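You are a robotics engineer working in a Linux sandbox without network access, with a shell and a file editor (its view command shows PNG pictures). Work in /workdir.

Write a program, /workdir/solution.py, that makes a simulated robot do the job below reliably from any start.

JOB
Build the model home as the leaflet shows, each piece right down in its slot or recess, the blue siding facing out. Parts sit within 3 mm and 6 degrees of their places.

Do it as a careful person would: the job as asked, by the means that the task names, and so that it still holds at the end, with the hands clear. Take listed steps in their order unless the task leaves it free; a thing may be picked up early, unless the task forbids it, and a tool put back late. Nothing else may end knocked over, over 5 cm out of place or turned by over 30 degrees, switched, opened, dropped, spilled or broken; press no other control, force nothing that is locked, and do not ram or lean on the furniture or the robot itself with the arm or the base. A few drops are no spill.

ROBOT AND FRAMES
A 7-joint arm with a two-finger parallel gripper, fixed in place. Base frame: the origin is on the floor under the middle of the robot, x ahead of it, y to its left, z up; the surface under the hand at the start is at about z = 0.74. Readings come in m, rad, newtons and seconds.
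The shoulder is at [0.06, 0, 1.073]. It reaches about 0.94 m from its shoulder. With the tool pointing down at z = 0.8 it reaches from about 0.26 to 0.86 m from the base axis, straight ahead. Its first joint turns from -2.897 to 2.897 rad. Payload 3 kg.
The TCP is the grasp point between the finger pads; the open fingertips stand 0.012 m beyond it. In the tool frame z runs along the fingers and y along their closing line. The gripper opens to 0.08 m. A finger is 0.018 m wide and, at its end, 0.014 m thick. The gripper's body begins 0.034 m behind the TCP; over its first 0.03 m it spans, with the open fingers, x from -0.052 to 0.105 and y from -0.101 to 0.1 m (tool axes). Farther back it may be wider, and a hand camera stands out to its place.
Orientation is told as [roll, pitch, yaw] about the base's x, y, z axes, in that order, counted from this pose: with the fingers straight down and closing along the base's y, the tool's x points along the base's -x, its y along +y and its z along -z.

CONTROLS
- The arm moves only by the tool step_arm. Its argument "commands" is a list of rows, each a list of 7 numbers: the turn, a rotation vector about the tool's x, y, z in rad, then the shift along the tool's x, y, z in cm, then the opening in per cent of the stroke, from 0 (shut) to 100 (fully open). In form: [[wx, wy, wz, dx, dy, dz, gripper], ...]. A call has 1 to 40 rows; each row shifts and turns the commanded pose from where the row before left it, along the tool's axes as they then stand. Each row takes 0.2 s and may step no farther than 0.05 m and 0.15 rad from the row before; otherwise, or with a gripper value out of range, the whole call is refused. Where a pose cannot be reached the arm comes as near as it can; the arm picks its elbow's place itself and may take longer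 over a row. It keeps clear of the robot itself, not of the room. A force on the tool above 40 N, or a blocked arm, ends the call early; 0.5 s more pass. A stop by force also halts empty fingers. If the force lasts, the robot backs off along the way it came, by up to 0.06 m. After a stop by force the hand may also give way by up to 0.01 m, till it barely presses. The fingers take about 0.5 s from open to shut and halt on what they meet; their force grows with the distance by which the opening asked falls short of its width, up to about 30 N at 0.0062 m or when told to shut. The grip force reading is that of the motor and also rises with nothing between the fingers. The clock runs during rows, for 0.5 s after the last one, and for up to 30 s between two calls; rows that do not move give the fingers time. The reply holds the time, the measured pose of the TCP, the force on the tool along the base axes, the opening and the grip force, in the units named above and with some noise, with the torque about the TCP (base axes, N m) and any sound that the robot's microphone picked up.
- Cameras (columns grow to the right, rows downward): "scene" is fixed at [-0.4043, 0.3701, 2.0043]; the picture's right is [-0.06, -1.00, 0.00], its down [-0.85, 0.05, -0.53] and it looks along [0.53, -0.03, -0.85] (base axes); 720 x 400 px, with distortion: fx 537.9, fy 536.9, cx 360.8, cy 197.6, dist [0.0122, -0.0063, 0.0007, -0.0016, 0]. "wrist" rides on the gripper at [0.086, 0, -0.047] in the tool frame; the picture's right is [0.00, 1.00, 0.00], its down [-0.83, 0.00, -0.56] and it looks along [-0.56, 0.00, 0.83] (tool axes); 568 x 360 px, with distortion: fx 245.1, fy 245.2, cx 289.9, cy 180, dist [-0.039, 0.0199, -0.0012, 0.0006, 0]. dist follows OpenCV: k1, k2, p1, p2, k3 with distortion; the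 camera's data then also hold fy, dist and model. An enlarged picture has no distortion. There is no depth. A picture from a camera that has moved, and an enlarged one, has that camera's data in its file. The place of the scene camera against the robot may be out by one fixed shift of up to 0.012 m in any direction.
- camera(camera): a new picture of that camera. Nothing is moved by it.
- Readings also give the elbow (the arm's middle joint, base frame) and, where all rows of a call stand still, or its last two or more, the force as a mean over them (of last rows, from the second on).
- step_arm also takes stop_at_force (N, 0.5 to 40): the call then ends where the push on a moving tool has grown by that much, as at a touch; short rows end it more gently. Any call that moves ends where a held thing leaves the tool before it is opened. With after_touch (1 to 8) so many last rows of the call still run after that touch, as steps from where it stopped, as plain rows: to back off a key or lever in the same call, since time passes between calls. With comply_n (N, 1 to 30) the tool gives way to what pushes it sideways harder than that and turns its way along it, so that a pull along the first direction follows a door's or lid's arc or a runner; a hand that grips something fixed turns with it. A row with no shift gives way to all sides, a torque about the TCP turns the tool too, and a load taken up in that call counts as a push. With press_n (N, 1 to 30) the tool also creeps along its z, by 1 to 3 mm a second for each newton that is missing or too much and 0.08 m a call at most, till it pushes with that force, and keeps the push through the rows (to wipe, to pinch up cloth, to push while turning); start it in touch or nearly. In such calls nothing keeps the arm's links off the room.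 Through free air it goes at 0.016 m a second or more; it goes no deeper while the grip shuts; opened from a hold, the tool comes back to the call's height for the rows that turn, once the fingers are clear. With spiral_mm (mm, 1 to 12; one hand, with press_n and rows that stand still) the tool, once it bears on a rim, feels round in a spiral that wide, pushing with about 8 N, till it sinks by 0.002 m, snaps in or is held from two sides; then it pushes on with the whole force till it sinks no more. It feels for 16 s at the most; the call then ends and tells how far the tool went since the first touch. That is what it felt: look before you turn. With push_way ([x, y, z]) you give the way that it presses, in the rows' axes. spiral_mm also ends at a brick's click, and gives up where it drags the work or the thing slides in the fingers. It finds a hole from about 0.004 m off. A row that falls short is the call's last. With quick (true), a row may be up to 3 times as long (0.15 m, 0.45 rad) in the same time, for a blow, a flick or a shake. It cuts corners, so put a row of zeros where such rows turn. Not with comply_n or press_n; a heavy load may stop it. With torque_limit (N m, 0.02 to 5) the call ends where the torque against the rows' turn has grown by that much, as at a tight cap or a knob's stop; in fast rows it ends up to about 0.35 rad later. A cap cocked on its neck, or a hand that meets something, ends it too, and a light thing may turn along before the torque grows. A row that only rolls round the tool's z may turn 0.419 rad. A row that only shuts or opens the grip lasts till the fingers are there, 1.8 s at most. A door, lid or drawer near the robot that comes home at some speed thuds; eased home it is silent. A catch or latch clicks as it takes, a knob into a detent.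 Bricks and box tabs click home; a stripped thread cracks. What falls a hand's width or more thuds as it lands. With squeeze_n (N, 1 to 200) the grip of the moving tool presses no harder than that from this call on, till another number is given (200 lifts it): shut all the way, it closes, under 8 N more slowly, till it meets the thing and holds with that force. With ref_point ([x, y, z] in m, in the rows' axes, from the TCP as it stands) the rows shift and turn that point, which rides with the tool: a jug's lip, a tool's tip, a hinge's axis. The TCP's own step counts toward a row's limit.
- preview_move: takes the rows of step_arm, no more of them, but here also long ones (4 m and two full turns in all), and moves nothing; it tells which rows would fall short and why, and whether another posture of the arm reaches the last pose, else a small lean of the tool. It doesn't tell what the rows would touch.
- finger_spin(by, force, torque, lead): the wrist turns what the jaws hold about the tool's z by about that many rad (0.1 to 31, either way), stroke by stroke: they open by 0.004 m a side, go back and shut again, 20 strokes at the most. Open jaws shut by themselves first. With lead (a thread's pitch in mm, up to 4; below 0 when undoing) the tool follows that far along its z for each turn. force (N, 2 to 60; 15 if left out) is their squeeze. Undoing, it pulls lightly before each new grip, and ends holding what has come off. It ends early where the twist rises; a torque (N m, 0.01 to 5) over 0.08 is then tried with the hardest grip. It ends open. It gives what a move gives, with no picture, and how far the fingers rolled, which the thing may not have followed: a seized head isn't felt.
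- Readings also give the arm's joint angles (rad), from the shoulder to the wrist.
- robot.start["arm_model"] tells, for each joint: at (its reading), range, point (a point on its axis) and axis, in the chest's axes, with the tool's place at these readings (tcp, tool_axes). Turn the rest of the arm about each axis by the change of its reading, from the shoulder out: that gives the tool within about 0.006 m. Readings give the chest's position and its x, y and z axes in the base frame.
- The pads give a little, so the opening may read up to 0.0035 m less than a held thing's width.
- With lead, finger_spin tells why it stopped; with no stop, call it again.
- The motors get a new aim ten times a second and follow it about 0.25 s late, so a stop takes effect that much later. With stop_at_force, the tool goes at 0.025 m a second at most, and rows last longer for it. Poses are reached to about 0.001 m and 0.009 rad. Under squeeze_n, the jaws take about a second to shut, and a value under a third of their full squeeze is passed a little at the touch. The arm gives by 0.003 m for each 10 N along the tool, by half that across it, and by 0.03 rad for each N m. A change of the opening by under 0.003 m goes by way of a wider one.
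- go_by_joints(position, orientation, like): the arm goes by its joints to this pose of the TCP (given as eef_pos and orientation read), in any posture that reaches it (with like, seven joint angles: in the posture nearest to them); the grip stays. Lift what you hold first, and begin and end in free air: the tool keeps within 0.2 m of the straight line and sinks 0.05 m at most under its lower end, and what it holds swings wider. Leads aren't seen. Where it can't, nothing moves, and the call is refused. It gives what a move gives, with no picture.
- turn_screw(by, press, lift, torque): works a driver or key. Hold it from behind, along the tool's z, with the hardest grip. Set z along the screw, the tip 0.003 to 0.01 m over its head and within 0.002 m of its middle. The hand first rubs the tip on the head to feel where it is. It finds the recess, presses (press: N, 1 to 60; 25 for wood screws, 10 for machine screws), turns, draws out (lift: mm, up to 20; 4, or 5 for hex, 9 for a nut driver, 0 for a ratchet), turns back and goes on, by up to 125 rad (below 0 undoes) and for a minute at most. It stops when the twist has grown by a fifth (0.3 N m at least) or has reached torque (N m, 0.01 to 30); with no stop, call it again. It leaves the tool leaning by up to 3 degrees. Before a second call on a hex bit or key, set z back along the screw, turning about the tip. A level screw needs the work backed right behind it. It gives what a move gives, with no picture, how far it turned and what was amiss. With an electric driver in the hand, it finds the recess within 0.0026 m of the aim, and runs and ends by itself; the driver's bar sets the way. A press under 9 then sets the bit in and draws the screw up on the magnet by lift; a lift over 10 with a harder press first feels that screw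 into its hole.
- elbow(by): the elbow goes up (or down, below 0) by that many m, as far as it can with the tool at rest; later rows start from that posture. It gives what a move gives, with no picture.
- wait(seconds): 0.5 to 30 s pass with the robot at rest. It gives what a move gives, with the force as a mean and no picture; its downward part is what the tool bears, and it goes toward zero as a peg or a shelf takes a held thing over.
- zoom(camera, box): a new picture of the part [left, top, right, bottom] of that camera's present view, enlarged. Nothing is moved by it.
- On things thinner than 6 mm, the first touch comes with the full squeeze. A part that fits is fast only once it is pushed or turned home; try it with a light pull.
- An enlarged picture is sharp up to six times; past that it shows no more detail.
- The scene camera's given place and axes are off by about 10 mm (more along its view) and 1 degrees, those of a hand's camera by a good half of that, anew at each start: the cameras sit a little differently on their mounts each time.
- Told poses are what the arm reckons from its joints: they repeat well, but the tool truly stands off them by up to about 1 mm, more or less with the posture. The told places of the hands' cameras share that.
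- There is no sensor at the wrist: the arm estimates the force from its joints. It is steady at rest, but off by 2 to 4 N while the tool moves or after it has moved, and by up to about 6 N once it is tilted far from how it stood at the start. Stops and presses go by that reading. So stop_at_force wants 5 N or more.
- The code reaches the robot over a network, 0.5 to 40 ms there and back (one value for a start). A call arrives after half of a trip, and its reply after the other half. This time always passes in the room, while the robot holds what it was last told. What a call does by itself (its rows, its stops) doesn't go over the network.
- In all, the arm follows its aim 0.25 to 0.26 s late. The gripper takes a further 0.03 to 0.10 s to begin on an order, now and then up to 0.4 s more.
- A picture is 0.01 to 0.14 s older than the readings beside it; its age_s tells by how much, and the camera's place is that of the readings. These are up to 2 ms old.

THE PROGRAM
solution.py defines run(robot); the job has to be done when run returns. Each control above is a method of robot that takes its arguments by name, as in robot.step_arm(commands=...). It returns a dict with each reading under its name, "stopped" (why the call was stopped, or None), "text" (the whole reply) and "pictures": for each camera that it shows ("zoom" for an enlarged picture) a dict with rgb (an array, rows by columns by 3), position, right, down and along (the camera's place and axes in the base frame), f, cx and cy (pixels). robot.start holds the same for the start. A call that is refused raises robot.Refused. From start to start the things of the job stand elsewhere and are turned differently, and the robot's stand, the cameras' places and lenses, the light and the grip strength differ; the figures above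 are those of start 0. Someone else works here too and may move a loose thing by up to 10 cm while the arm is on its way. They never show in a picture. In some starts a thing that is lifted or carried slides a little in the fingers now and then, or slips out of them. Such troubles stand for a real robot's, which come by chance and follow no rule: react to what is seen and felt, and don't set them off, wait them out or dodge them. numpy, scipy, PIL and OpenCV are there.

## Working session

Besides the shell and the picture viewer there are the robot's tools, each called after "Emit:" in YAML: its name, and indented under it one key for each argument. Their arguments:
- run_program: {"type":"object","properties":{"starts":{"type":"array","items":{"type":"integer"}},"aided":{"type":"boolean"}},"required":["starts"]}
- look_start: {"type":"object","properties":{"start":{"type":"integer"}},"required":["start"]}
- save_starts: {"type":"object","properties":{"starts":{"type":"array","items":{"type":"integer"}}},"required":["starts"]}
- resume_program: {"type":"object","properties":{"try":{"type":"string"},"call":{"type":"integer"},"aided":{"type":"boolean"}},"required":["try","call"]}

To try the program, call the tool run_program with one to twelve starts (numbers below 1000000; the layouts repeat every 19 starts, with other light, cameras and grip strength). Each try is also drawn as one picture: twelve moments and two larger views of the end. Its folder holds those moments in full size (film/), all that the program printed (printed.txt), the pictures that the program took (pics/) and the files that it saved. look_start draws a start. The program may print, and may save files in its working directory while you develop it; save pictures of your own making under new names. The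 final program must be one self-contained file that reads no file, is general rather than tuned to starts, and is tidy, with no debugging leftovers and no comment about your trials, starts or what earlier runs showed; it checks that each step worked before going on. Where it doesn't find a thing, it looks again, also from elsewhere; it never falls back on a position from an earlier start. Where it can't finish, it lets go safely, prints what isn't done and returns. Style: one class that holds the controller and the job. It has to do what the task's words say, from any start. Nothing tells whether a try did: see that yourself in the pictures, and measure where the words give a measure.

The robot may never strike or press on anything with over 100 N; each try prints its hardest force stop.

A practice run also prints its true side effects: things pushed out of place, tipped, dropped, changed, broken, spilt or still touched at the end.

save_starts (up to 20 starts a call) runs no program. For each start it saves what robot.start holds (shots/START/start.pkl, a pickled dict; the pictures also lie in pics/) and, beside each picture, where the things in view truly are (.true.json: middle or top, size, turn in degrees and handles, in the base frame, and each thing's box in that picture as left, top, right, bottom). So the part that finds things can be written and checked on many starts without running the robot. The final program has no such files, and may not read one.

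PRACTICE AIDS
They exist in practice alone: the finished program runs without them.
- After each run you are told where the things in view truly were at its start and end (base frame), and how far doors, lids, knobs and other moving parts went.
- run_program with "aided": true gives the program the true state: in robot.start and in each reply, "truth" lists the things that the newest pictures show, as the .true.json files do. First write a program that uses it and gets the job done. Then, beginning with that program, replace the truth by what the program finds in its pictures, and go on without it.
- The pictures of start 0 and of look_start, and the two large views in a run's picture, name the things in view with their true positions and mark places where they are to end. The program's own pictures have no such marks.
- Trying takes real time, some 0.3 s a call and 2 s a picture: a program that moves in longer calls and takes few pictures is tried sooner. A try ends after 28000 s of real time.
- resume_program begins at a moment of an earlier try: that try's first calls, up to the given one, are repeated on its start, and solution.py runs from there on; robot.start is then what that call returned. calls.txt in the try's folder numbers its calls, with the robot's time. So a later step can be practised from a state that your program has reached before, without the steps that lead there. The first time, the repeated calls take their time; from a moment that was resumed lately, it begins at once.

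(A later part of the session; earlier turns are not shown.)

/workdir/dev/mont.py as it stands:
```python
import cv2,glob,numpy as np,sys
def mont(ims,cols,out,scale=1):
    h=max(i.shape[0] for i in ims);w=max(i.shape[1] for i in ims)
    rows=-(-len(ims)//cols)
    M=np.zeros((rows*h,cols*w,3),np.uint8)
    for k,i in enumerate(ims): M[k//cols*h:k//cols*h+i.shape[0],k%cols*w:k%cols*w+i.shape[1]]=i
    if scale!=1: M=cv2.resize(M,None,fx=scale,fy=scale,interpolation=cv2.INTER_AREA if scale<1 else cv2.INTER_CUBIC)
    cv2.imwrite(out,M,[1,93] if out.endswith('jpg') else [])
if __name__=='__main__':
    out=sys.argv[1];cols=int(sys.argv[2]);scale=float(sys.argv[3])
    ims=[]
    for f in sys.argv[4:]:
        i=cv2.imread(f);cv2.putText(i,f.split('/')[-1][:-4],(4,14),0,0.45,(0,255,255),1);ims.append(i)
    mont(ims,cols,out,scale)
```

View /workdir/dev/a.jpg

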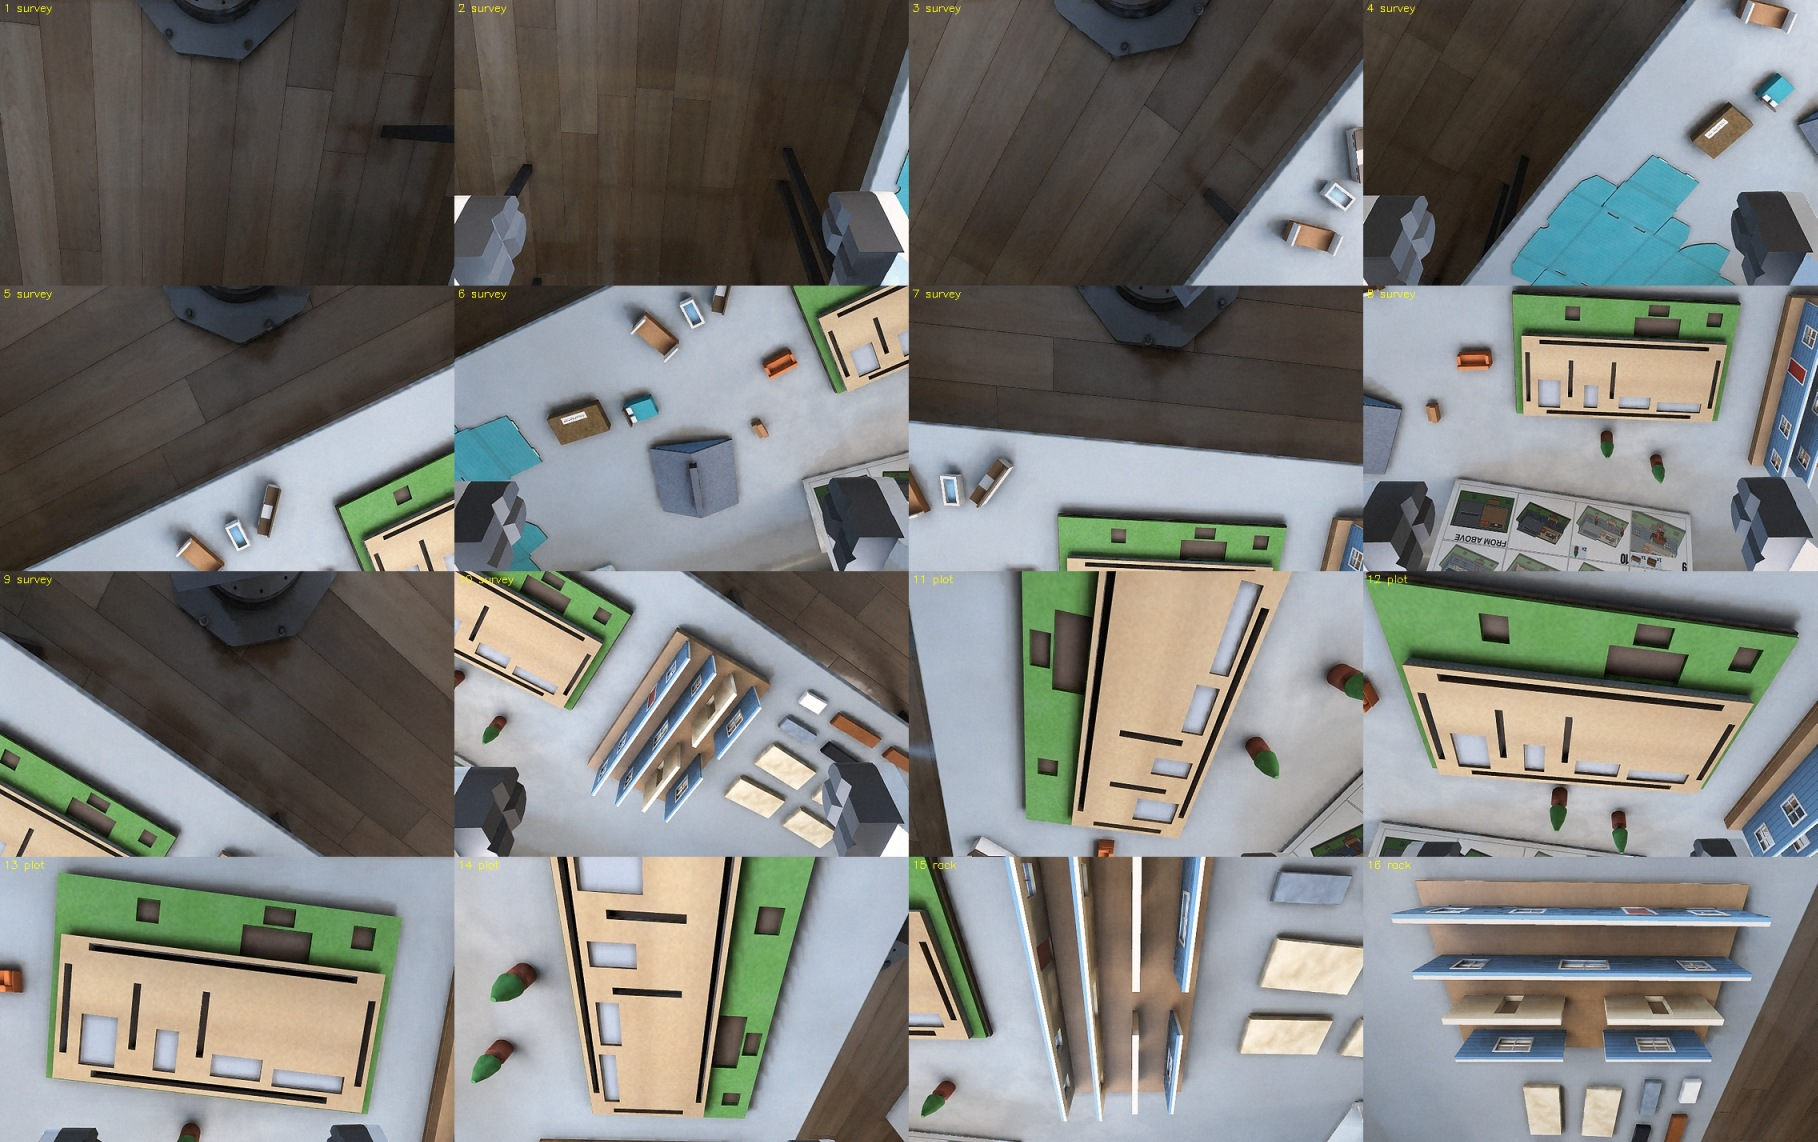

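```bash
cd /workdir; ls -la . dev runs | head -100; cat dev/base.py; cat dev/geo.py
```

```text
.:
total 36
drwxr-xr-x  7 agent agent 4096 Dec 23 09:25 .
drwxr-xr-x 22 root  root  4096 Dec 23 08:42 ..
drwxr-xr-x  2 agent agent 4096 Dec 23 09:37 dev
drwxr-xr-x  2 agent agent 4096 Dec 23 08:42 pics
drwxr-xr-x 21 agent agent 4096 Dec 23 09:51 runs
drwxr-xr-x 21 agent agent 4096 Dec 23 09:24 shots
-rw-r--r--  1 agent agent 5065 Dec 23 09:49 solution.py
drwxr-xr-x  3 agent agent 4096 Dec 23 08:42 start0

dev:
total 4828
drwxr-xr-x 2 agent agent    4096 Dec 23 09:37 .
drwxr-xr-x 7 agent agent    4096 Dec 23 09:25 ..
-rw-r--r-- 1 agent agent  529983 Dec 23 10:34 a.jpg
-rw-r--r-- 1 agent agent 2384925 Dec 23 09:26 a.png
-rw-r--r-- 1 agent agent  332179 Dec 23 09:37 b.jpg
-rw-r--r-- 1 agent agent    3108 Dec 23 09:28 base.py
-rw-r--r-- 1 agent agent  299293 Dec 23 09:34 c.jpg
-rw-r--r-- 1 agent agent     440 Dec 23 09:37 cal12.pkl
-rw-r--r-- 1 agent agent    3039 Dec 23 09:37 fitparts.py
-rw-r--r-- 1 agent agent    3387 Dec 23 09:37 fitplot.py
-rw-r--r-- 1 agent agent    4488 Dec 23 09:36 geo.py
-rw-r--r-- 1 agent agent  413649 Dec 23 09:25 m0.jpg
-rw-r--r-- 1 agent agent  431728 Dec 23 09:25 m1.jpg
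-rw-r--r-- 1 agent agent  409925 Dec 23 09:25 m2.jpg
-rw-r--r-- 1 agent agent   77311 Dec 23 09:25 m3.jpg
-rw-r--r-- 1 agent agent     737 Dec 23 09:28 mont.py
-rw-r--r-- 1 agent agent    1336 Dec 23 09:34 ortho.py
-rw-r--r-- 1 agent agent     301 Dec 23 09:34 showlog.py

runs:
total 84
drwxr-xr-x 21 agent agent 4096 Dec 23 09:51 .
drwxr-xr-x  7 agent agent 4096 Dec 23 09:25 ..
drwxr-xr-x  3 agent agent 4096 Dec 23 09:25 002_start1
drwxr-xr-x  4 agent agent 4096 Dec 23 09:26 003_start12
drwxr-xr-x  4 agent agent 4096 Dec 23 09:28 004_start8
drwxr-xr-x  4 agent agent 4096 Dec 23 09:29 005_start12
drwxr-xr-x  4 agent agent 4096 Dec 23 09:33 006_start12
drwxr-xr-x  4 agent agent 4096 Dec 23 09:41 007_start8
drwxr-xr-x  4 agent agent 4096 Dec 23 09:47 008_start8
drwxr-xr-x  4 agent agent 4096 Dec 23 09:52 009_start19
drwxr-xr-x  4 agent agent 4096 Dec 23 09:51 009_start20
drwxr-xr-x  4 agent agent 4096 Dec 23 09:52 009_start22
drwxr-xr-x  4 agent agent 4096 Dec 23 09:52 009_start24
drwxr-xr-x  4 agent agent 4096 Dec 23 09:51 009_start25
drwxr-xr-x  4 agent agent 4096 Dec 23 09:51 009_start27
drwxr-xr-x  4 agent agent 4096 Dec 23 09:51 009_start28
drwxr-xr-x  4 agent agent 4096 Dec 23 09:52 009_start32
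drwxr-xr-x  4 agent agent 4096 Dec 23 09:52 009_start33
drwxr-xr-x  4 agent agent 4096 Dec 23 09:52 009_start34
drwxr-xr-x  4 agent agent 4096 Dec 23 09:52 009_start35
drwxr-xr-x  4 agent agent 4096 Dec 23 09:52 009_start37
import numpy as np, cv2, pickle, time
from scipy.spatial.transform import Rotation as Rot
R0=np.diag([-1.,1,-1])
def rot(r): return Rot.from_euler('xyz',r['orientation']).as_matrix()@R0
def Rz(a): return Rot.from_euler('z',a).as_matrix()
def tool(yaw,tilt=0): return Rz(yaw)@Rot.from_euler('y',tilt).as_matrix()@R0
class D:
    def __init__(s,robot):
        s.robot=robot; s.r=robot.start; s.g=100; s.log=[]
    def call(s,name,**k):
        t=time.time()
        r=getattr(s.robot,name)(**k)
        if 'eef_pos' in r: s.r=r
        print(name,'%.2fs'%(time.time()-t),list(r.get('pictures',{}).keys()),r['stopped'])
        return r
    def move(s,p,R,step=0.04,turn=0.12,hold=0,**k):
        p0=np.array(s.r['eef_pos']);Ra=rot(s.r)
        w=Rot.from_matrix(Ra.T@R).as_rotvec()
        n=int(max(1,np.ceil(np.linalg.norm(p-p0)/step),np.ceil(np.linalg.norm(w)/turn)))
        rows=[]
        for i in range(n):
            Ri=Ra@Rot.from_rotvec(w*i/n).as_matrix()
            rows.append([*(w/n),*(100*Ri.T@(p-p0)/n),s.g])
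        rows+= [[0]*6+[s.g]]*hold
        r=s.call('step_arm',commands=[[float(x) for x in q] for q in rows],**k)
        print('  err',np.round(1000*(np.array(r['eef_pos'])-p),2),np.round(Rot.from_matrix(rot(r)@R.T).as_rotvec(),4),r['joint angles'],r['force'],r['time'])
        return r
    def shot(s,tag,cam='wrist',box=None):
        r=s.call('zoom',camera=cam,box=[float(b) for b in box]) if box is not None else s.call('camera',camera=cam)
        p=list(r['pictures'].values())[0]
        s.log.append(dict(tag=tag,cam=cam,pic=dict(p),r={k:v for k,v in s.r.items() if k!='pictures'},truth=r.get('truth')))
        return p
    def save(s): pickle.dump(s.log,open('log.pkl','wb'))
def proj(c,P):
    d=np.array(P)-c['position']
    return np.array([c['cx']+c['f']*d@c['right']/(d@c['along']),c['cy']+c['f']*d@c['down']/(d@c['along'])])
def boxat(c,P,zoom,W=568,H=360):
    u,v=proj(c,P); w,h=W/zoom/2,H/zoom/2
    u=np.clip(u,w,W-w);v=np.clip(v,h,H-h)
    return [u-w,v-h,u+w,v+h]
CAM=np.array([0.086,0,-0.047]); AL=np.array([-0.5623,0,0.8269])
def backp(c,uv,z):
    d=c['along']+(uv[0]-c['cx'])/c['f']*c['right']+(uv[1]-c['cy'])/c['f']*c['down']
    return c['position']+d*(z-c['position'][2])/d[2]
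def wristcam(r):
    R=rot(r);p=np.array(r['eef_pos'])
    return dict(position=p+R@CAM,right=R@[0,1,0],down=R@[-0.8269,0,-0.5623],along=R@AL,f=245.1,cx=289.9,cy=180)
def viewpose(P,yaw,dist,elev,tilt=0):
    "camera at dist from P, looking along heading yaw, elev from the vertical"
    R=tool(yaw,tilt)
    c=np.array(P)+dist*np.array([-np.sin(elev)*np.cos(yaw),-np.sin(elev)*np.sin(yaw),np.cos(elev)])
    return c-R@CAM,R
def goyaw(d,p,yaw,tilt=0,hold=1):
    "move with yaw unwrapped relative to arm heading"
    R=rot(d.r); y0=np.arctan2(-R[0,1],R[1,1]); p0=np.array(d.r['eef_pos'])
    h0=np.arctan2(p0[1],p0[0]-.06);h1=np.arctan2(p[1],p[0]-.06)
    y0=h0+(y0-h0+2.35)%(2*np.pi)-2.35; y1=h1+(yaw-h1+2.35)%(2*np.pi)-2.35
    n=int(np.ceil(abs(y1-y0)/2.5))
    for i in range(1,n): d.move(p0+(p-p0)*i/n,tool(y0+(y1-y0)*i/n))
    return d.move(p,tool(y1,tilt),hold=hold)
"dev: parametric edge fitting used to measure the kit"
import pickle,sys,cv2,numpy as np
from scipy.spatial.transform import Rotation as Rot
from scipy.optimize import least_squares
from scipy.ndimage import gaussian_filter1d
sys.path.insert(0,'/workdir/dev')
from base import rot,Rz,CAM,AL
from mont import mont
np.set_printoptions(suppress=True,linewidth=200,precision=3)
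def T(R=np.eye(3),p=(0,0,0)):
    M=np.eye(4);M[:3,:3]=R;M[:3,3]=p;return M
def tw(v): return T(Rot.from_rotvec(v[3:6]).as_matrix(),v[:3])
def ap(M,X): return X@M[:3,:3].T+M[:3,3]
def told(c):
    R=Rot.from_matrix(np.array([c['right'],c['down'],c['along']]).T).as_matrix()
    return T(R,1000*c['position'])
def pr(c,C,X):
    Y=(X-C[:3,3])@C[:3,:3]
    return np.stack([c['cx']+c['f']*Y[...,0]/Y[...,2],c['cy']+c['f']*Y[...,1]/Y[...,2]],-1)
def loft(a,b,col):
    a=np.array(a,float);b=np.array(b,float);n=len(a);mid=(a.mean(0)+b.mean(0))/2
    tri=[a[:3],b[:3]]+[np.array([a[i],a[(i+1)%n],b[i]]) for i in range(n)]
    N=np.array([np.cross(t[1]-t[0],t[2]-t[0]) for t in tri]);N/=np.linalg.norm(N,axis=1)[:,None]
    P=np.array([t[0] for t in tri]);N*=np.sign(((P-mid)*N).sum(1))[:,None]
    E=[];F=[]
    for i in range(n):
        j=(i+1)%n
        E+=[(a[i],a[j]),(b[i],b[j]),(a[j],b[j])];F+=[(0,2+i),(1,2+i),(2+i,2+j)]
    return dict(N=N,d=(N*P).sum(1),E=np.array(E),F=np.array(F),col=col)
def box(x0,x1,y0,y1,z0,z1,col):
    r=[(x0,y0),(x1,y0),(x1,y1),(x0,y1)]
    return loft([(*q,z0) for q in r],[(*q,z1) for q in r],col)
def cone(r0,z0,r1,z1,col,n=24):
    a=np.arange(n)*2*np.pi/n
    return loft(np.c_[r0*np.cos(a),r0*np.sin(a),z0+0*a],np.c_[r1*np.cos(a),r1*np.sin(a),z1+0*a],col)
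def cast(S,o,D):
    best=np.full(len(D),np.inf);col=np.full(len(D),'',object);nor=np.zeros((len(D),3))
    for s in S:
        den=D@s['N'].T;t=(s['d']-s['N']@o)/np.where(abs(den)<1e-12,1e-12,den)
        tin=np.where(den<0,t,-np.inf);k=tin.argmax(1);a=tin.max(1);b=np.where(den>=0,t,np.inf).min(1)
        h=(a<b)&(a>0)&(a<best-1e-7);best[h]=a[h];col[h]=s['col'];nor[h]=s['N'][k[h]]
    return best,col,nor
def visible(S,c,C,step=6,occ=()):
    "C camera in model frame; returns (solid,edge,t) of visible samples"
    o=C[:3,3];out=[]
    for si,s in enumerate(S):
        front=(s['N']@o-s['d'])>0
        for ei,(e,f) in enumerate(zip(s['E'],s['F'])):
            if not front[f].any() or (front[f].all() and s['N'][f[0]]@s['N'][f[1]]>0.9): continue
            L=np.linalg.norm(np.diff(pr(c,C,e),axis=0));n=int(max(1,min(L/step,200)))
            out+=[(si,ei,(k+.5)/n) for k in range(n)]
    out=np.array(out);X,Dr=points(S,out)
    uv=pr(c,C,X);n=normals(c,C,X,Dr)
    H,W=c['rgb'].shape[:2]
    ok=(uv[:,0]>6)&(uv[:,0]<W-7)&(uv[:,1]>6)&(uv[:,1]<H-7)&(cast(list(S)+list(occ),o,X-o)[0]>0.998)
    res=[]
    for sg in(-1,1):
        q=uv+sg*0.7*n;D=np.c_[(q[:,0]-c['cx'])/c['f'],(q[:,1]-c['cy'])/c['f'],np.ones(len(q))]@C[:3,:3].T
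        res.append(cast(S,o,D))
    ok&=(res[0][1]!=res[1][1])|((res[0][2]*res[1][2]).sum(1)<0.93)|(abs(np.nan_to_num(res[0][0],posinf=1e4)-np.nan_to_num(res[1][0],posinf=1e4))>3)
    return out[ok]
def points(S,idx):
    off=np.cumsum([0]+[len(s['E']) for s in S]);E=np.concatenate([s['E'] for s in S])[off[idx[:,0].astype(int)]+idx[:,1].astype(int)]
    return E[:,0]+(E[:,1]-E[:,0])*idx[:,2:3],E[:,1]-E[:,0]
def normals(c,C,X,D):
    t=pr(c,C,X+1e-3*D)-pr(c,C,X);t/=np.linalg.norm(t,axis=1)[:,None]+1e-12
    return np.c_[-t[:,1],t[:,0]]
def measure(c,uv,n,reach):
    if 'img' not in c: c['img']=np.float32(c['rgb'])
    s=np.arange(-reach-3,reach+3.01,0.5);t=np.c_[n[:,1],-n[:,0]]
    prof=0
    for k in(-2,-1,0,1,2):
        q=np.float32(uv[:,None]+s[None,:,None]*n[:,None]+k*t[:,None])
        prof=prof+cv2.remap(c['img'],q[...,0],q[...,1],cv2.INTER_LINEAR,borderMode=cv2.BORDER_REPLICATE)/5
    g=np.linalg.norm(gaussian_filter1d(prof,1.5,axis=1,order=1),axis=2)*2
    pk=np.zeros_like(g,bool);pk[:,1:-1]=(g[:,1:-1]>=g[:,:-2])&(g[:,1:-1]>g[:,2:]);pk&=abs(s)<=reach
    sc=np.where(pk,np.sqrt(g)*np.exp(-0.5*(s/(0.6*reach))**2),0);k=np.clip(sc.argmax(1),1,len(s)-2);i=np.arange(len(g))
    a,b,d=g[i,k-1],g[i,k],g[i,k+1]
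    off=s[k]+0.5*np.clip(0.5*(a-d)/np.minimum(a-2*b+d,-1e-6),-1,1)
    return off,np.where(sc.max(1)>0,b,0)
def draw(c,uv,tg=None,scale=1):
    im=cv2.resize(c['rgb'][:,:,::-1],None,fx=scale,fy=scale,interpolation=cv2.INTER_CUBIC)
    for q in uv: cv2.circle(im,tuple(int(v) for v in ((q+.5)*scale-.5)*16),12,(255,0,255),-1,cv2.LINE_AA,4)
    return im
```

```bash
cd /workdir; cat dev/fitplot.py; cat dev/fitparts.py; cat dev/showlog.py; cat dev/mont.py; cat solution.py | tail -80
```

```text
from geo import *
L=[l for f in('runs/005_start12','runs/006_start12') for l in pickle.load(open(f+'/log.pkl','rb')) if l['tag']=='plot']
top=dict(floor=(-133.5,149,-41.3,86.5),back=(-99.3,115,75.6,81),front=(-109,124.3,-36.2,-30.4),endl=(-128.6,-122.7,-16.6,61.3),endr=(138.2,144.2,-16.6,61.6),
 p1=(17.3,23.3,-7,51.8),p2=(77.7,83.7,-7,51.8),counter=(-112.3,-47.6,54.3,70.3),sofa=(-36.5,9,47.3,67.6),tub=(40.6,60.7,30.8,68.6),bed=(95.3,126.8,25,70.7))
low=dict(lawn=(-139,153.7,-98.5,78.7),porch=(-64.2,-4.5,-76,-49),steps=(-47.6,-21.2,-93.5,-78.2),t1=(-118,-99,-86.5,-67.6),t2=(67.3,86.3,-86.5,-67.6))
G={}
for k,r in top.items(): G[k]=[(r[0]-7.7)*1.05,(r[1]-7.7)*1.05,(r[2]-22.6)*1.05+26,(r[3]-22.6)*1.05+26]
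for k,r in low.items(): G[k]=[(r[0]-7.4)*1.093,(r[1]-7.4)*1.093,(r[2]+9.9)*1.093,(r[3]+9.9)*1.093]
names=list(G);g0=np.array([G[k] for k in names])
def unpack(x): return tw(x[:6]*[1,1,1,1e-3,1e-3,1e-3]),T(Rz(x[9]*1e-3+np.radians(-42)),[440+x[6],307+x[7],740+x[8]]),x[10],x[11:].reshape(-1,4)+g0
def edges(g,zl):
    E=[]
    for k,(a,b,c,d) in zip(names,g):
        z=28 if k in top else 12+zl
        q=[(a,c,z),(b,c,z),(b,d,z),(a,d,z)];E+=[(q[i],q[(i+1)%4]) for i in range(4)]
    return [dict(E=np.array(E,float))]
x=np.zeros(11+g0.size)
# coarse start: the camera correction that explains the first rectified picture
c=L[0]['pic'];P0=unpack(x)[1]
src=np.array([[(r[i],r[j],28) for i in(0,1) for j in(2,3)] for r in top.values()],float).reshape(-1,3)
dst=np.array([[(G[k][i],G[k][j],28) for i in(0,1) for j in(2,3)] for k in top],float).reshape(-1,3)
u0=pr(c,told(c),ap(P0,src))
x[:6]=least_squares(lambda v:np.r_[(pr(c,told(c)@tw(v*[1,1,1,1e-3,1e-3,1e-3]),ap(P0,dst))-u0).ravel(),v/[5,5,5,10,10,10]],np.zeros(6)).x
print(x[:6])
for it,reach in enumerate([12,12,9,7,5,4,3,2.5,2.5,2.5]):
    M,P,zl,g=unpack(x);S=edges(g,zl);obs=[]
    idx=np.array([(0,e,(k+.5)/n) for e,q in enumerate(S[0]['E']) for n in[int(np.clip(np.linalg.norm(q[1]-q[0])/5,2,25))] for k in range(n)]);idx[:,2]=.1+.8*idx[:,2]
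    X,D=points(S,idx)
    for l in L:
        c=l['pic'];C=np.linalg.inv(P)@told(c)@M;uv=pr(c,C,X);n=normals(c,C,X,D)
        ok=(uv>8).all(1)&(uv<[560,349]).all(1)&(cast([box(*g[0]+[-1,1,-1,1],0,27.9,'w')],C[:3,3],X-C[:3,3])[0]>0.999)
        off,st=measure(c,uv,n,reach*c['f']/450);ok&=st>4
        obs.append((c,told(c),ok,uv+n*off[:,None],n))
    free=np.ones(len(x),bool)
    if it<3: free[10:]=False
    def res(v,split=False):
        y=x.copy();y[free]=v;M,P,zl,g=unpack(y);X=ap(P,points(edges(g,zl),idx)[0])
        r=[((pr(c,C@M,X[ok])-q[ok])*n[ok]).sum(1) for c,C,ok,q,n in obs]
        if split: return r
        return np.concatenate(r+[y[11:]*0.05,(g[names.index('lawn')]-[-160,160,-97,97])[[0,1]].sum()[None]*50,(g[names.index('lawn')][[2,3]].sum())[None]*50,y[8:9]*300,((g[4,0]+g[4,1]-g[3,0]-g[3,1])/2-274)[None]*300])
    s=least_squares(res,x[free],loss="soft_l1",f_scale=reach/8,max_nfev=12);x[free]=s.x
    print(it,x[:11],np.median(abs(s.fun)))
print([round(float(np.median(abs(r))),2) for r in res(x,True)])
M,P,zl,g=unpack(x)
for k,r in zip(names,g): print(k,'centre %.2f %.2f size %.2f %.2f'%((r[0]+r[1])/2,(r[2]+r[3])/2,r[1]-r[0],r[3]-r[2]),r)
print('lawn z',12+zl)
pickle.dump((M,P),open('dev/cal12.pkl','wb'))
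X=ap(P,points(edges(g,zl),idx)[0])
mont([draw(c,pr(c,C@M,X[ok]),scale=1.5) for c,C,ok,q,n in [obs[i] for i in(1,9,14,18)]],2,'dev/a.jpg')
from geo import *
L=pickle.load(open('runs/006_start12/log.pkl','rb'))
M,_=pickle.load(open('dev/cal12.pkl','rb'))
TR=L[0]['truth']
def counter(a): return [box(-a[0],a[0],-a[1],a[1],0,a[2],'white'),box(-a[0],a[0],-a[1],a[1],a[2],a[3],'brown'),box(-a[0],a[0],a[4],a[1],a[3],a[5],'brown'),box(-a[6],a[6],a[7],a[8],a[3],a[3]+.2,'steel')]
def sofa(a): return [box(-a[0],a[0],-a[1],a[1],0,a[2],'o'),box(-a[0],a[0],a[3],a[1],a[2],a[4],'o'),box(-a[0],-a[5],-a[1],a[3],a[2],a[6],'o'),box(a[5],a[0],-a[1],a[3],a[2],a[6],'o')]
def tub(a): return [box(-a[0],-a[3],-a[1],a[1],0,a[2],'w'),box(a[3],a[0],-a[1],a[1],0,a[2],'w'),box(-a[3],a[3],-a[1],-a[4],0,a[2],'w'),box(-a[3],a[3],a[4],a[1],0,a[2],'w'),box(-a[3],a[3],-a[4],a[4],0,a[5],'b')]
def bed(a): return [box(-a[0],a[0],-a[1],a[1],0,a[2],'t'),box(-a[0],a[0],a[3],a[1],a[2],a[4],'b'),box(a[5],a[6],a[7],a[8],a[2],a[9],'w'),box(-a[6],-a[5],a[7],a[8],a[2],a[9],'w')]
def porch(a): return [box(-a[0],a[0],-a[1],a[1],0,a[2],'o'),box(a[3],a[4],-a[5],a[5],a[2],a[6],'w'),box(-a[4],-a[3],-a[5],a[5],a[2],a[6],'w')]
def steps(a): return [box(-a[0],a[0],-a[1],a[1],0,a[2],'o'),box(-a[0],a[0],a[3],a[1],a[2],a[4],'o')]
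def tree(a): return [cone(a[0],0,a[0],a[1],'r'),cone(a[2],a[3],a[4],a[5],'g'),cone(a[4],a[5],a[6],a[7],'g'),cone(a[6],a[7],a[8],a[9],'g')]
def roof(a):
    r=[(-a[1],a[2]),(a[1],a[2]),(0,a[3])]
    return [loft([(-a[0],*q) for q in r],[(a[0],*q) for q in r],'s'),box(-a[4],a[4],-a[5],a[5],a[3]-3,a[6],'d')]
PARTS={'kitchen counter':(counter,[33,8,20,22,5.5,32,8,-6,5]),'sofa':(sofa,[23,10,14,4,24,18,19]),'bathtub':(tub,[10,19,19,7,16,10]),'bed':(bed,[16,23,14,20,26,2,14,11,19,17]),
'porch':(porch,[32,14,18,29,32,14,36]),'steps':(steps,[14,8,10,0,16]),'tree':(tree,[10,20,7,22,10.5,29,8,44,2,58]),'roof':(roof,[69,68,5,31,45,5,45])}
ims=[]
for name in sys.argv[1:] or PARTS:
    fn,a0=PARTS[name];V=[l['pic'] for l in L if l['tag']=='model '+name][:4]
    t=[t for t in TR if t['name']=='model '+name][0]
    x=np.r_[1000*np.array(t['centre'][:2])+[1,-.3],np.radians(t['yaw'])*50,a0].astype(float);x0=x.copy()
    pose=lambda x:T(Rz(x[2]/50),[x[0],x[1],740])
    for it,reach in enumerate([12,10,8,8,6,5,4,3,3]):
        S=fn(x[3:]);obs=[]
        for c in V:
            C=np.linalg.inv(pose(x))@told(c)@M;idx=visible(S,c,C);X,D=points(S,idx);uv=pr(c,C,X);n=normals(c,C,X,D)
            off,st=measure(c,uv,n,reach);ok=st>1.5
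            obs.append((c,told(c)@M,idx[ok],(uv+n*off[:,None])[ok],n[ok]))
        k=3 if it<2 else len(x)
        def res(v):
            y=np.r_[v,x[k:]];S=fn(y[3:])
            return np.concatenate([((pr(c,C,ap(pose(y),points(S,idx)[0]))-q)*n).sum(1) for c,C,idx,q,n in obs]+[(y-x0)*.2])
        s=least_squares(res,x[:k],loss='soft_l1',f_scale=reach/8,max_nfev=10);x[:k]=s.x
    print(name,t['centre'],t['yaw'],x[:2],np.degrees(x[2]/50),np.round(x[3:],2),np.median(abs(s.fun)))
    S=fn(x[3:])
    for c,C,idx,q,n in obs: ims.append(draw(c,pr(c,C,ap(pose(x),points(S,idx)[0])))[:,90:478])
mont(ims[:16],4,'dev/a.jpg');mont(ims[16:] or ims,4,'dev/b.jpg')
import pickle,sys,cv2
sys.path.insert(0,'/workdir/dev')
from mont import mont
def show(L,idx,out,cols=3,scale=1):
    ims=[]
    for i in idx:
        im=L[i]['pic']['rgb'][:,:,::-1].copy(); cv2.putText(im,f"{i} {L[i]['tag']}",(4,14),0,0.45,(0,255,255),1); ims.append(im)
    mont(ims,cols,out,scale)
import cv2,glob,numpy as np,sys
def mont(ims,cols,out,scale=1):
    h=max(i.shape[0] for i in ims);w=max(i.shape[1] for i in ims)
    rows=-(-len(ims)//cols)
    M=np.zeros((rows*h,cols*w,3),np.uint8)
    for k,i in enumerate(ims): M[k//cols*h:k//cols*h+i.shape[0],k%cols*w:k%cols*w+i.shape[1]]=i
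    if scale!=1: M=cv2.resize(M,None,fx=scale,fy=scale,interpolation=cv2.INTER_AREA if scale<1 else cv2.INTER_CUBIC)
    cv2.imwrite(out,M,[1,93] if out.endswith('jpg') else [])
if __name__=='__main__':
    out=sys.argv[1];cols=int(sys.argv[2]);scale=float(sys.argv[3])
    ims=[]
    for f in sys.argv[4:]:
        i=cv2.imread(f);cv2.putText(i,f.split('/')[-1][:-4],(4,14),0,0.45,(0,255,255),1);ims.append(i)
    mont(ims,cols,out,scale)
        if 'eef_pos' in r: s.r=r
        print(name,'%.2fs'%(time.time()-t),list(r.get('pictures',{}).keys()),r['stopped'])
        return r
    def move(s,p,R,step=0.04,turn=0.12,hold=0,**k):
        p0=np.array(s.r['eef_pos']);Ra=rot(s.r)
        w=Rot.from_matrix(Ra.T@R).as_rotvec()
        n=int(max(1,np.ceil(np.linalg.norm(p-p0)/step),np.ceil(np.linalg.norm(w)/turn)))
        rows=[]
        for i in range(n):
            Ri=Ra@Rot.from_rotvec(w*i/n).as_matrix()
            rows.append([*(w/n),*(100*Ri.T@(p-p0)/n),s.g])
        rows+= [[0]*6+[s.g]]*hold
        r=s.call('step_arm',commands=[[float(x) for x in q] for q in rows],**k)
        print('  err',np.round(1000*(np.array(r['eef_pos'])-p),2),np.round(Rot.from_matrix(rot(r)@R.T).as_rotvec(),4),r['joint angles'],r['force'],r['time'])
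        return r
    def shot(s,tag,cam='wrist',box=None):
        r=s.call('zoom',camera=cam,box=[float(b) for b in box]) if box is not None else s.call('camera',camera=cam)
        p=list(r['pictures'].values())[0]
        s.log.append(dict(tag=tag,cam=cam,pic=dict(p),r={k:v for k,v in s.r.items() if k!='pictures'},truth=r.get('truth')))
        return p
    def save(s): pickle.dump(s.log,open('log.pkl','wb'))
def proj(c,P):
    d=np.array(P)-c['position']
    return np.array([c['cx']+c['f']*d@c['right']/(d@c['along']),c['cy']+c['f']*d@c['down']/(d@c['along'])])
def boxat(c,P,zoom,W=568,H=360):
    u,v=proj(c,P); w,h=W/zoom/2,H/zoom/2
    u=np.clip(u,w,W-w);v=np.clip(v,h,H-h)
    return [u-w,v-h,u+w,v+h]
CAM=np.array([0.086,0,-0.047]); AL=np.array([-0.5623,0,0.8269])
def backp(c,uv,z):
    d=c['along']+(uv[0]-c['cx'])/c['f']*c['right']+(uv[1]-c['cy'])/c['f']*c['down']
    return c['position']+d*(z-c['position'][2])/d[2]
def wristcam(r):
    R=rot(r);p=np.array(r['eef_pos'])
    return dict(position=p+R@CAM,right=R@[0,1,0],down=R@[-0.8269,0,-0.5623],along=R@AL,f=245.1,cx=289.9,cy=180)
def viewpose(P,yaw,dist,elev,tilt=0):
    "camera at dist from P, looking along heading yaw, elev from the vertical"
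    R=tool(yaw,tilt)
    c=np.array(P)+dist*np.array([-np.sin(elev)*np.cos(yaw),-np.sin(elev)*np.sin(yaw),np.cos(elev)])
    return c-R@CAM,R
def goyaw(d,p,yaw,tilt=0,hold=1):
    "move with yaw unwrapped relative to arm heading"
    R=rot(d.r); y0=np.arctan2(-R[0,1],R[1,1]); p0=np.array(d.r['eef_pos'])
    h0=np.arctan2(p0[1],p0[0]-.06);h1=np.arctan2(p[1],p[0]-.06)
    y0=h0+(y0-h0+2.35)%(2*np.pi)-2.35; y1=h1+(yaw-h1+2.35)%(2*np.pi)-2.35
    n=int(np.ceil(abs(y1-y0)/2.5))
    for i in range(1,n): d.move(p0+(p-p0)*i/n,tool(y0+(y1-y0)*i/n))
    return d.move(p,tool(y1,tilt),hold=hold)
def run(robot):
    import builtins,io,contextlib
    with contextlib.redirect_stdout(io.StringIO()): collect(robot)
def collect(robot):
    d=D(robot)
    T=robot.start['truth']
    def jump(p,yaw,tilt=0):
        h=np.arctan2(p[1],p[0]-.06);q7=(h-yaw+3.9)%(2*np.pi)-3.9
        e=Rot.from_matrix(tool(yaw,tilt)@R0).as_euler('xyz')
        try: d.call('go_by_joints',position=[float(x) for x in p],orientation=[float(x) for x in e],like=[h,0,0,2.2,0,0.8,q7]);return True
        except robot.Refused as e: d.log.append(dict(tag='refused',text=str(e)));return False
    for h in np.radians([-40,-10,20,50,80]):
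        jump(np.array([.06+.43*np.cos(h),.43*np.sin(h),1.2]),h,0.2)
        d.shot('survey',box=[142,0,426,180]);d.shot('survey',box=[142,140,426,320])
    pl=[t for t in T if t['name']=='model plot'][0]
    P=np.array(pl['centre']);h=np.arctan2(P[1],P[0]-.06)
    for dy,el,tilt in [(-1.5,.45,0),(0,.65,-.15),(0,.0,.5),(1.5,.45,0)]:
        p,R=viewpose(P,h+dy,0.27,el,tilt)
        if jump(p,h+dy,tilt): d.shot('plot',box=boxat(wristcam(d.r),P,1.5))
    W=[t for t in T if 'wall' in t['name'] or 'partition' in t['name']]
    P=np.mean([t['centre'] for t in W],0);h=np.arctan2(P[1],P[0]-.06);wy=np.radians(W[0]['yaw']);wy=h+(wy-h+np.pi/2)%np.pi-np.pi/2
    for yaw in (wy,wy+np.pi/2):
        p,R=viewpose(P,yaw,0.27,.4)
        if jump(p,yaw): d.shot('rack',box=boxat(wristcam(d.r),P,1.4))
    rng=np.random.default_rng(int(1e4*abs(robot.start['eef_pos'][0])))
    S=[t for t in T if t not in W and t is not pl and t['name'].startswith('model')]
    for t in sorted(S,key=lambda t:-np.arctan2(t['centre'][1],t['centre'][0])):
        P=np.array(t['centre']);h=np.arctan2(P[1],P[0]-.06);yaw=h+rng.uniform(-1.2,1.2)
        p,R=viewpose(P,yaw,0.24,0.45)
        if jump(p,yaw): d.shot(t['name'],box=boxat(wristcam(d.r),P,2 if 'roof' in t['name'] else 3.5))
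    d.log.insert(0,dict(tag='start',truth=T,arm=robot.start['arm_model']))
    d.save()
```

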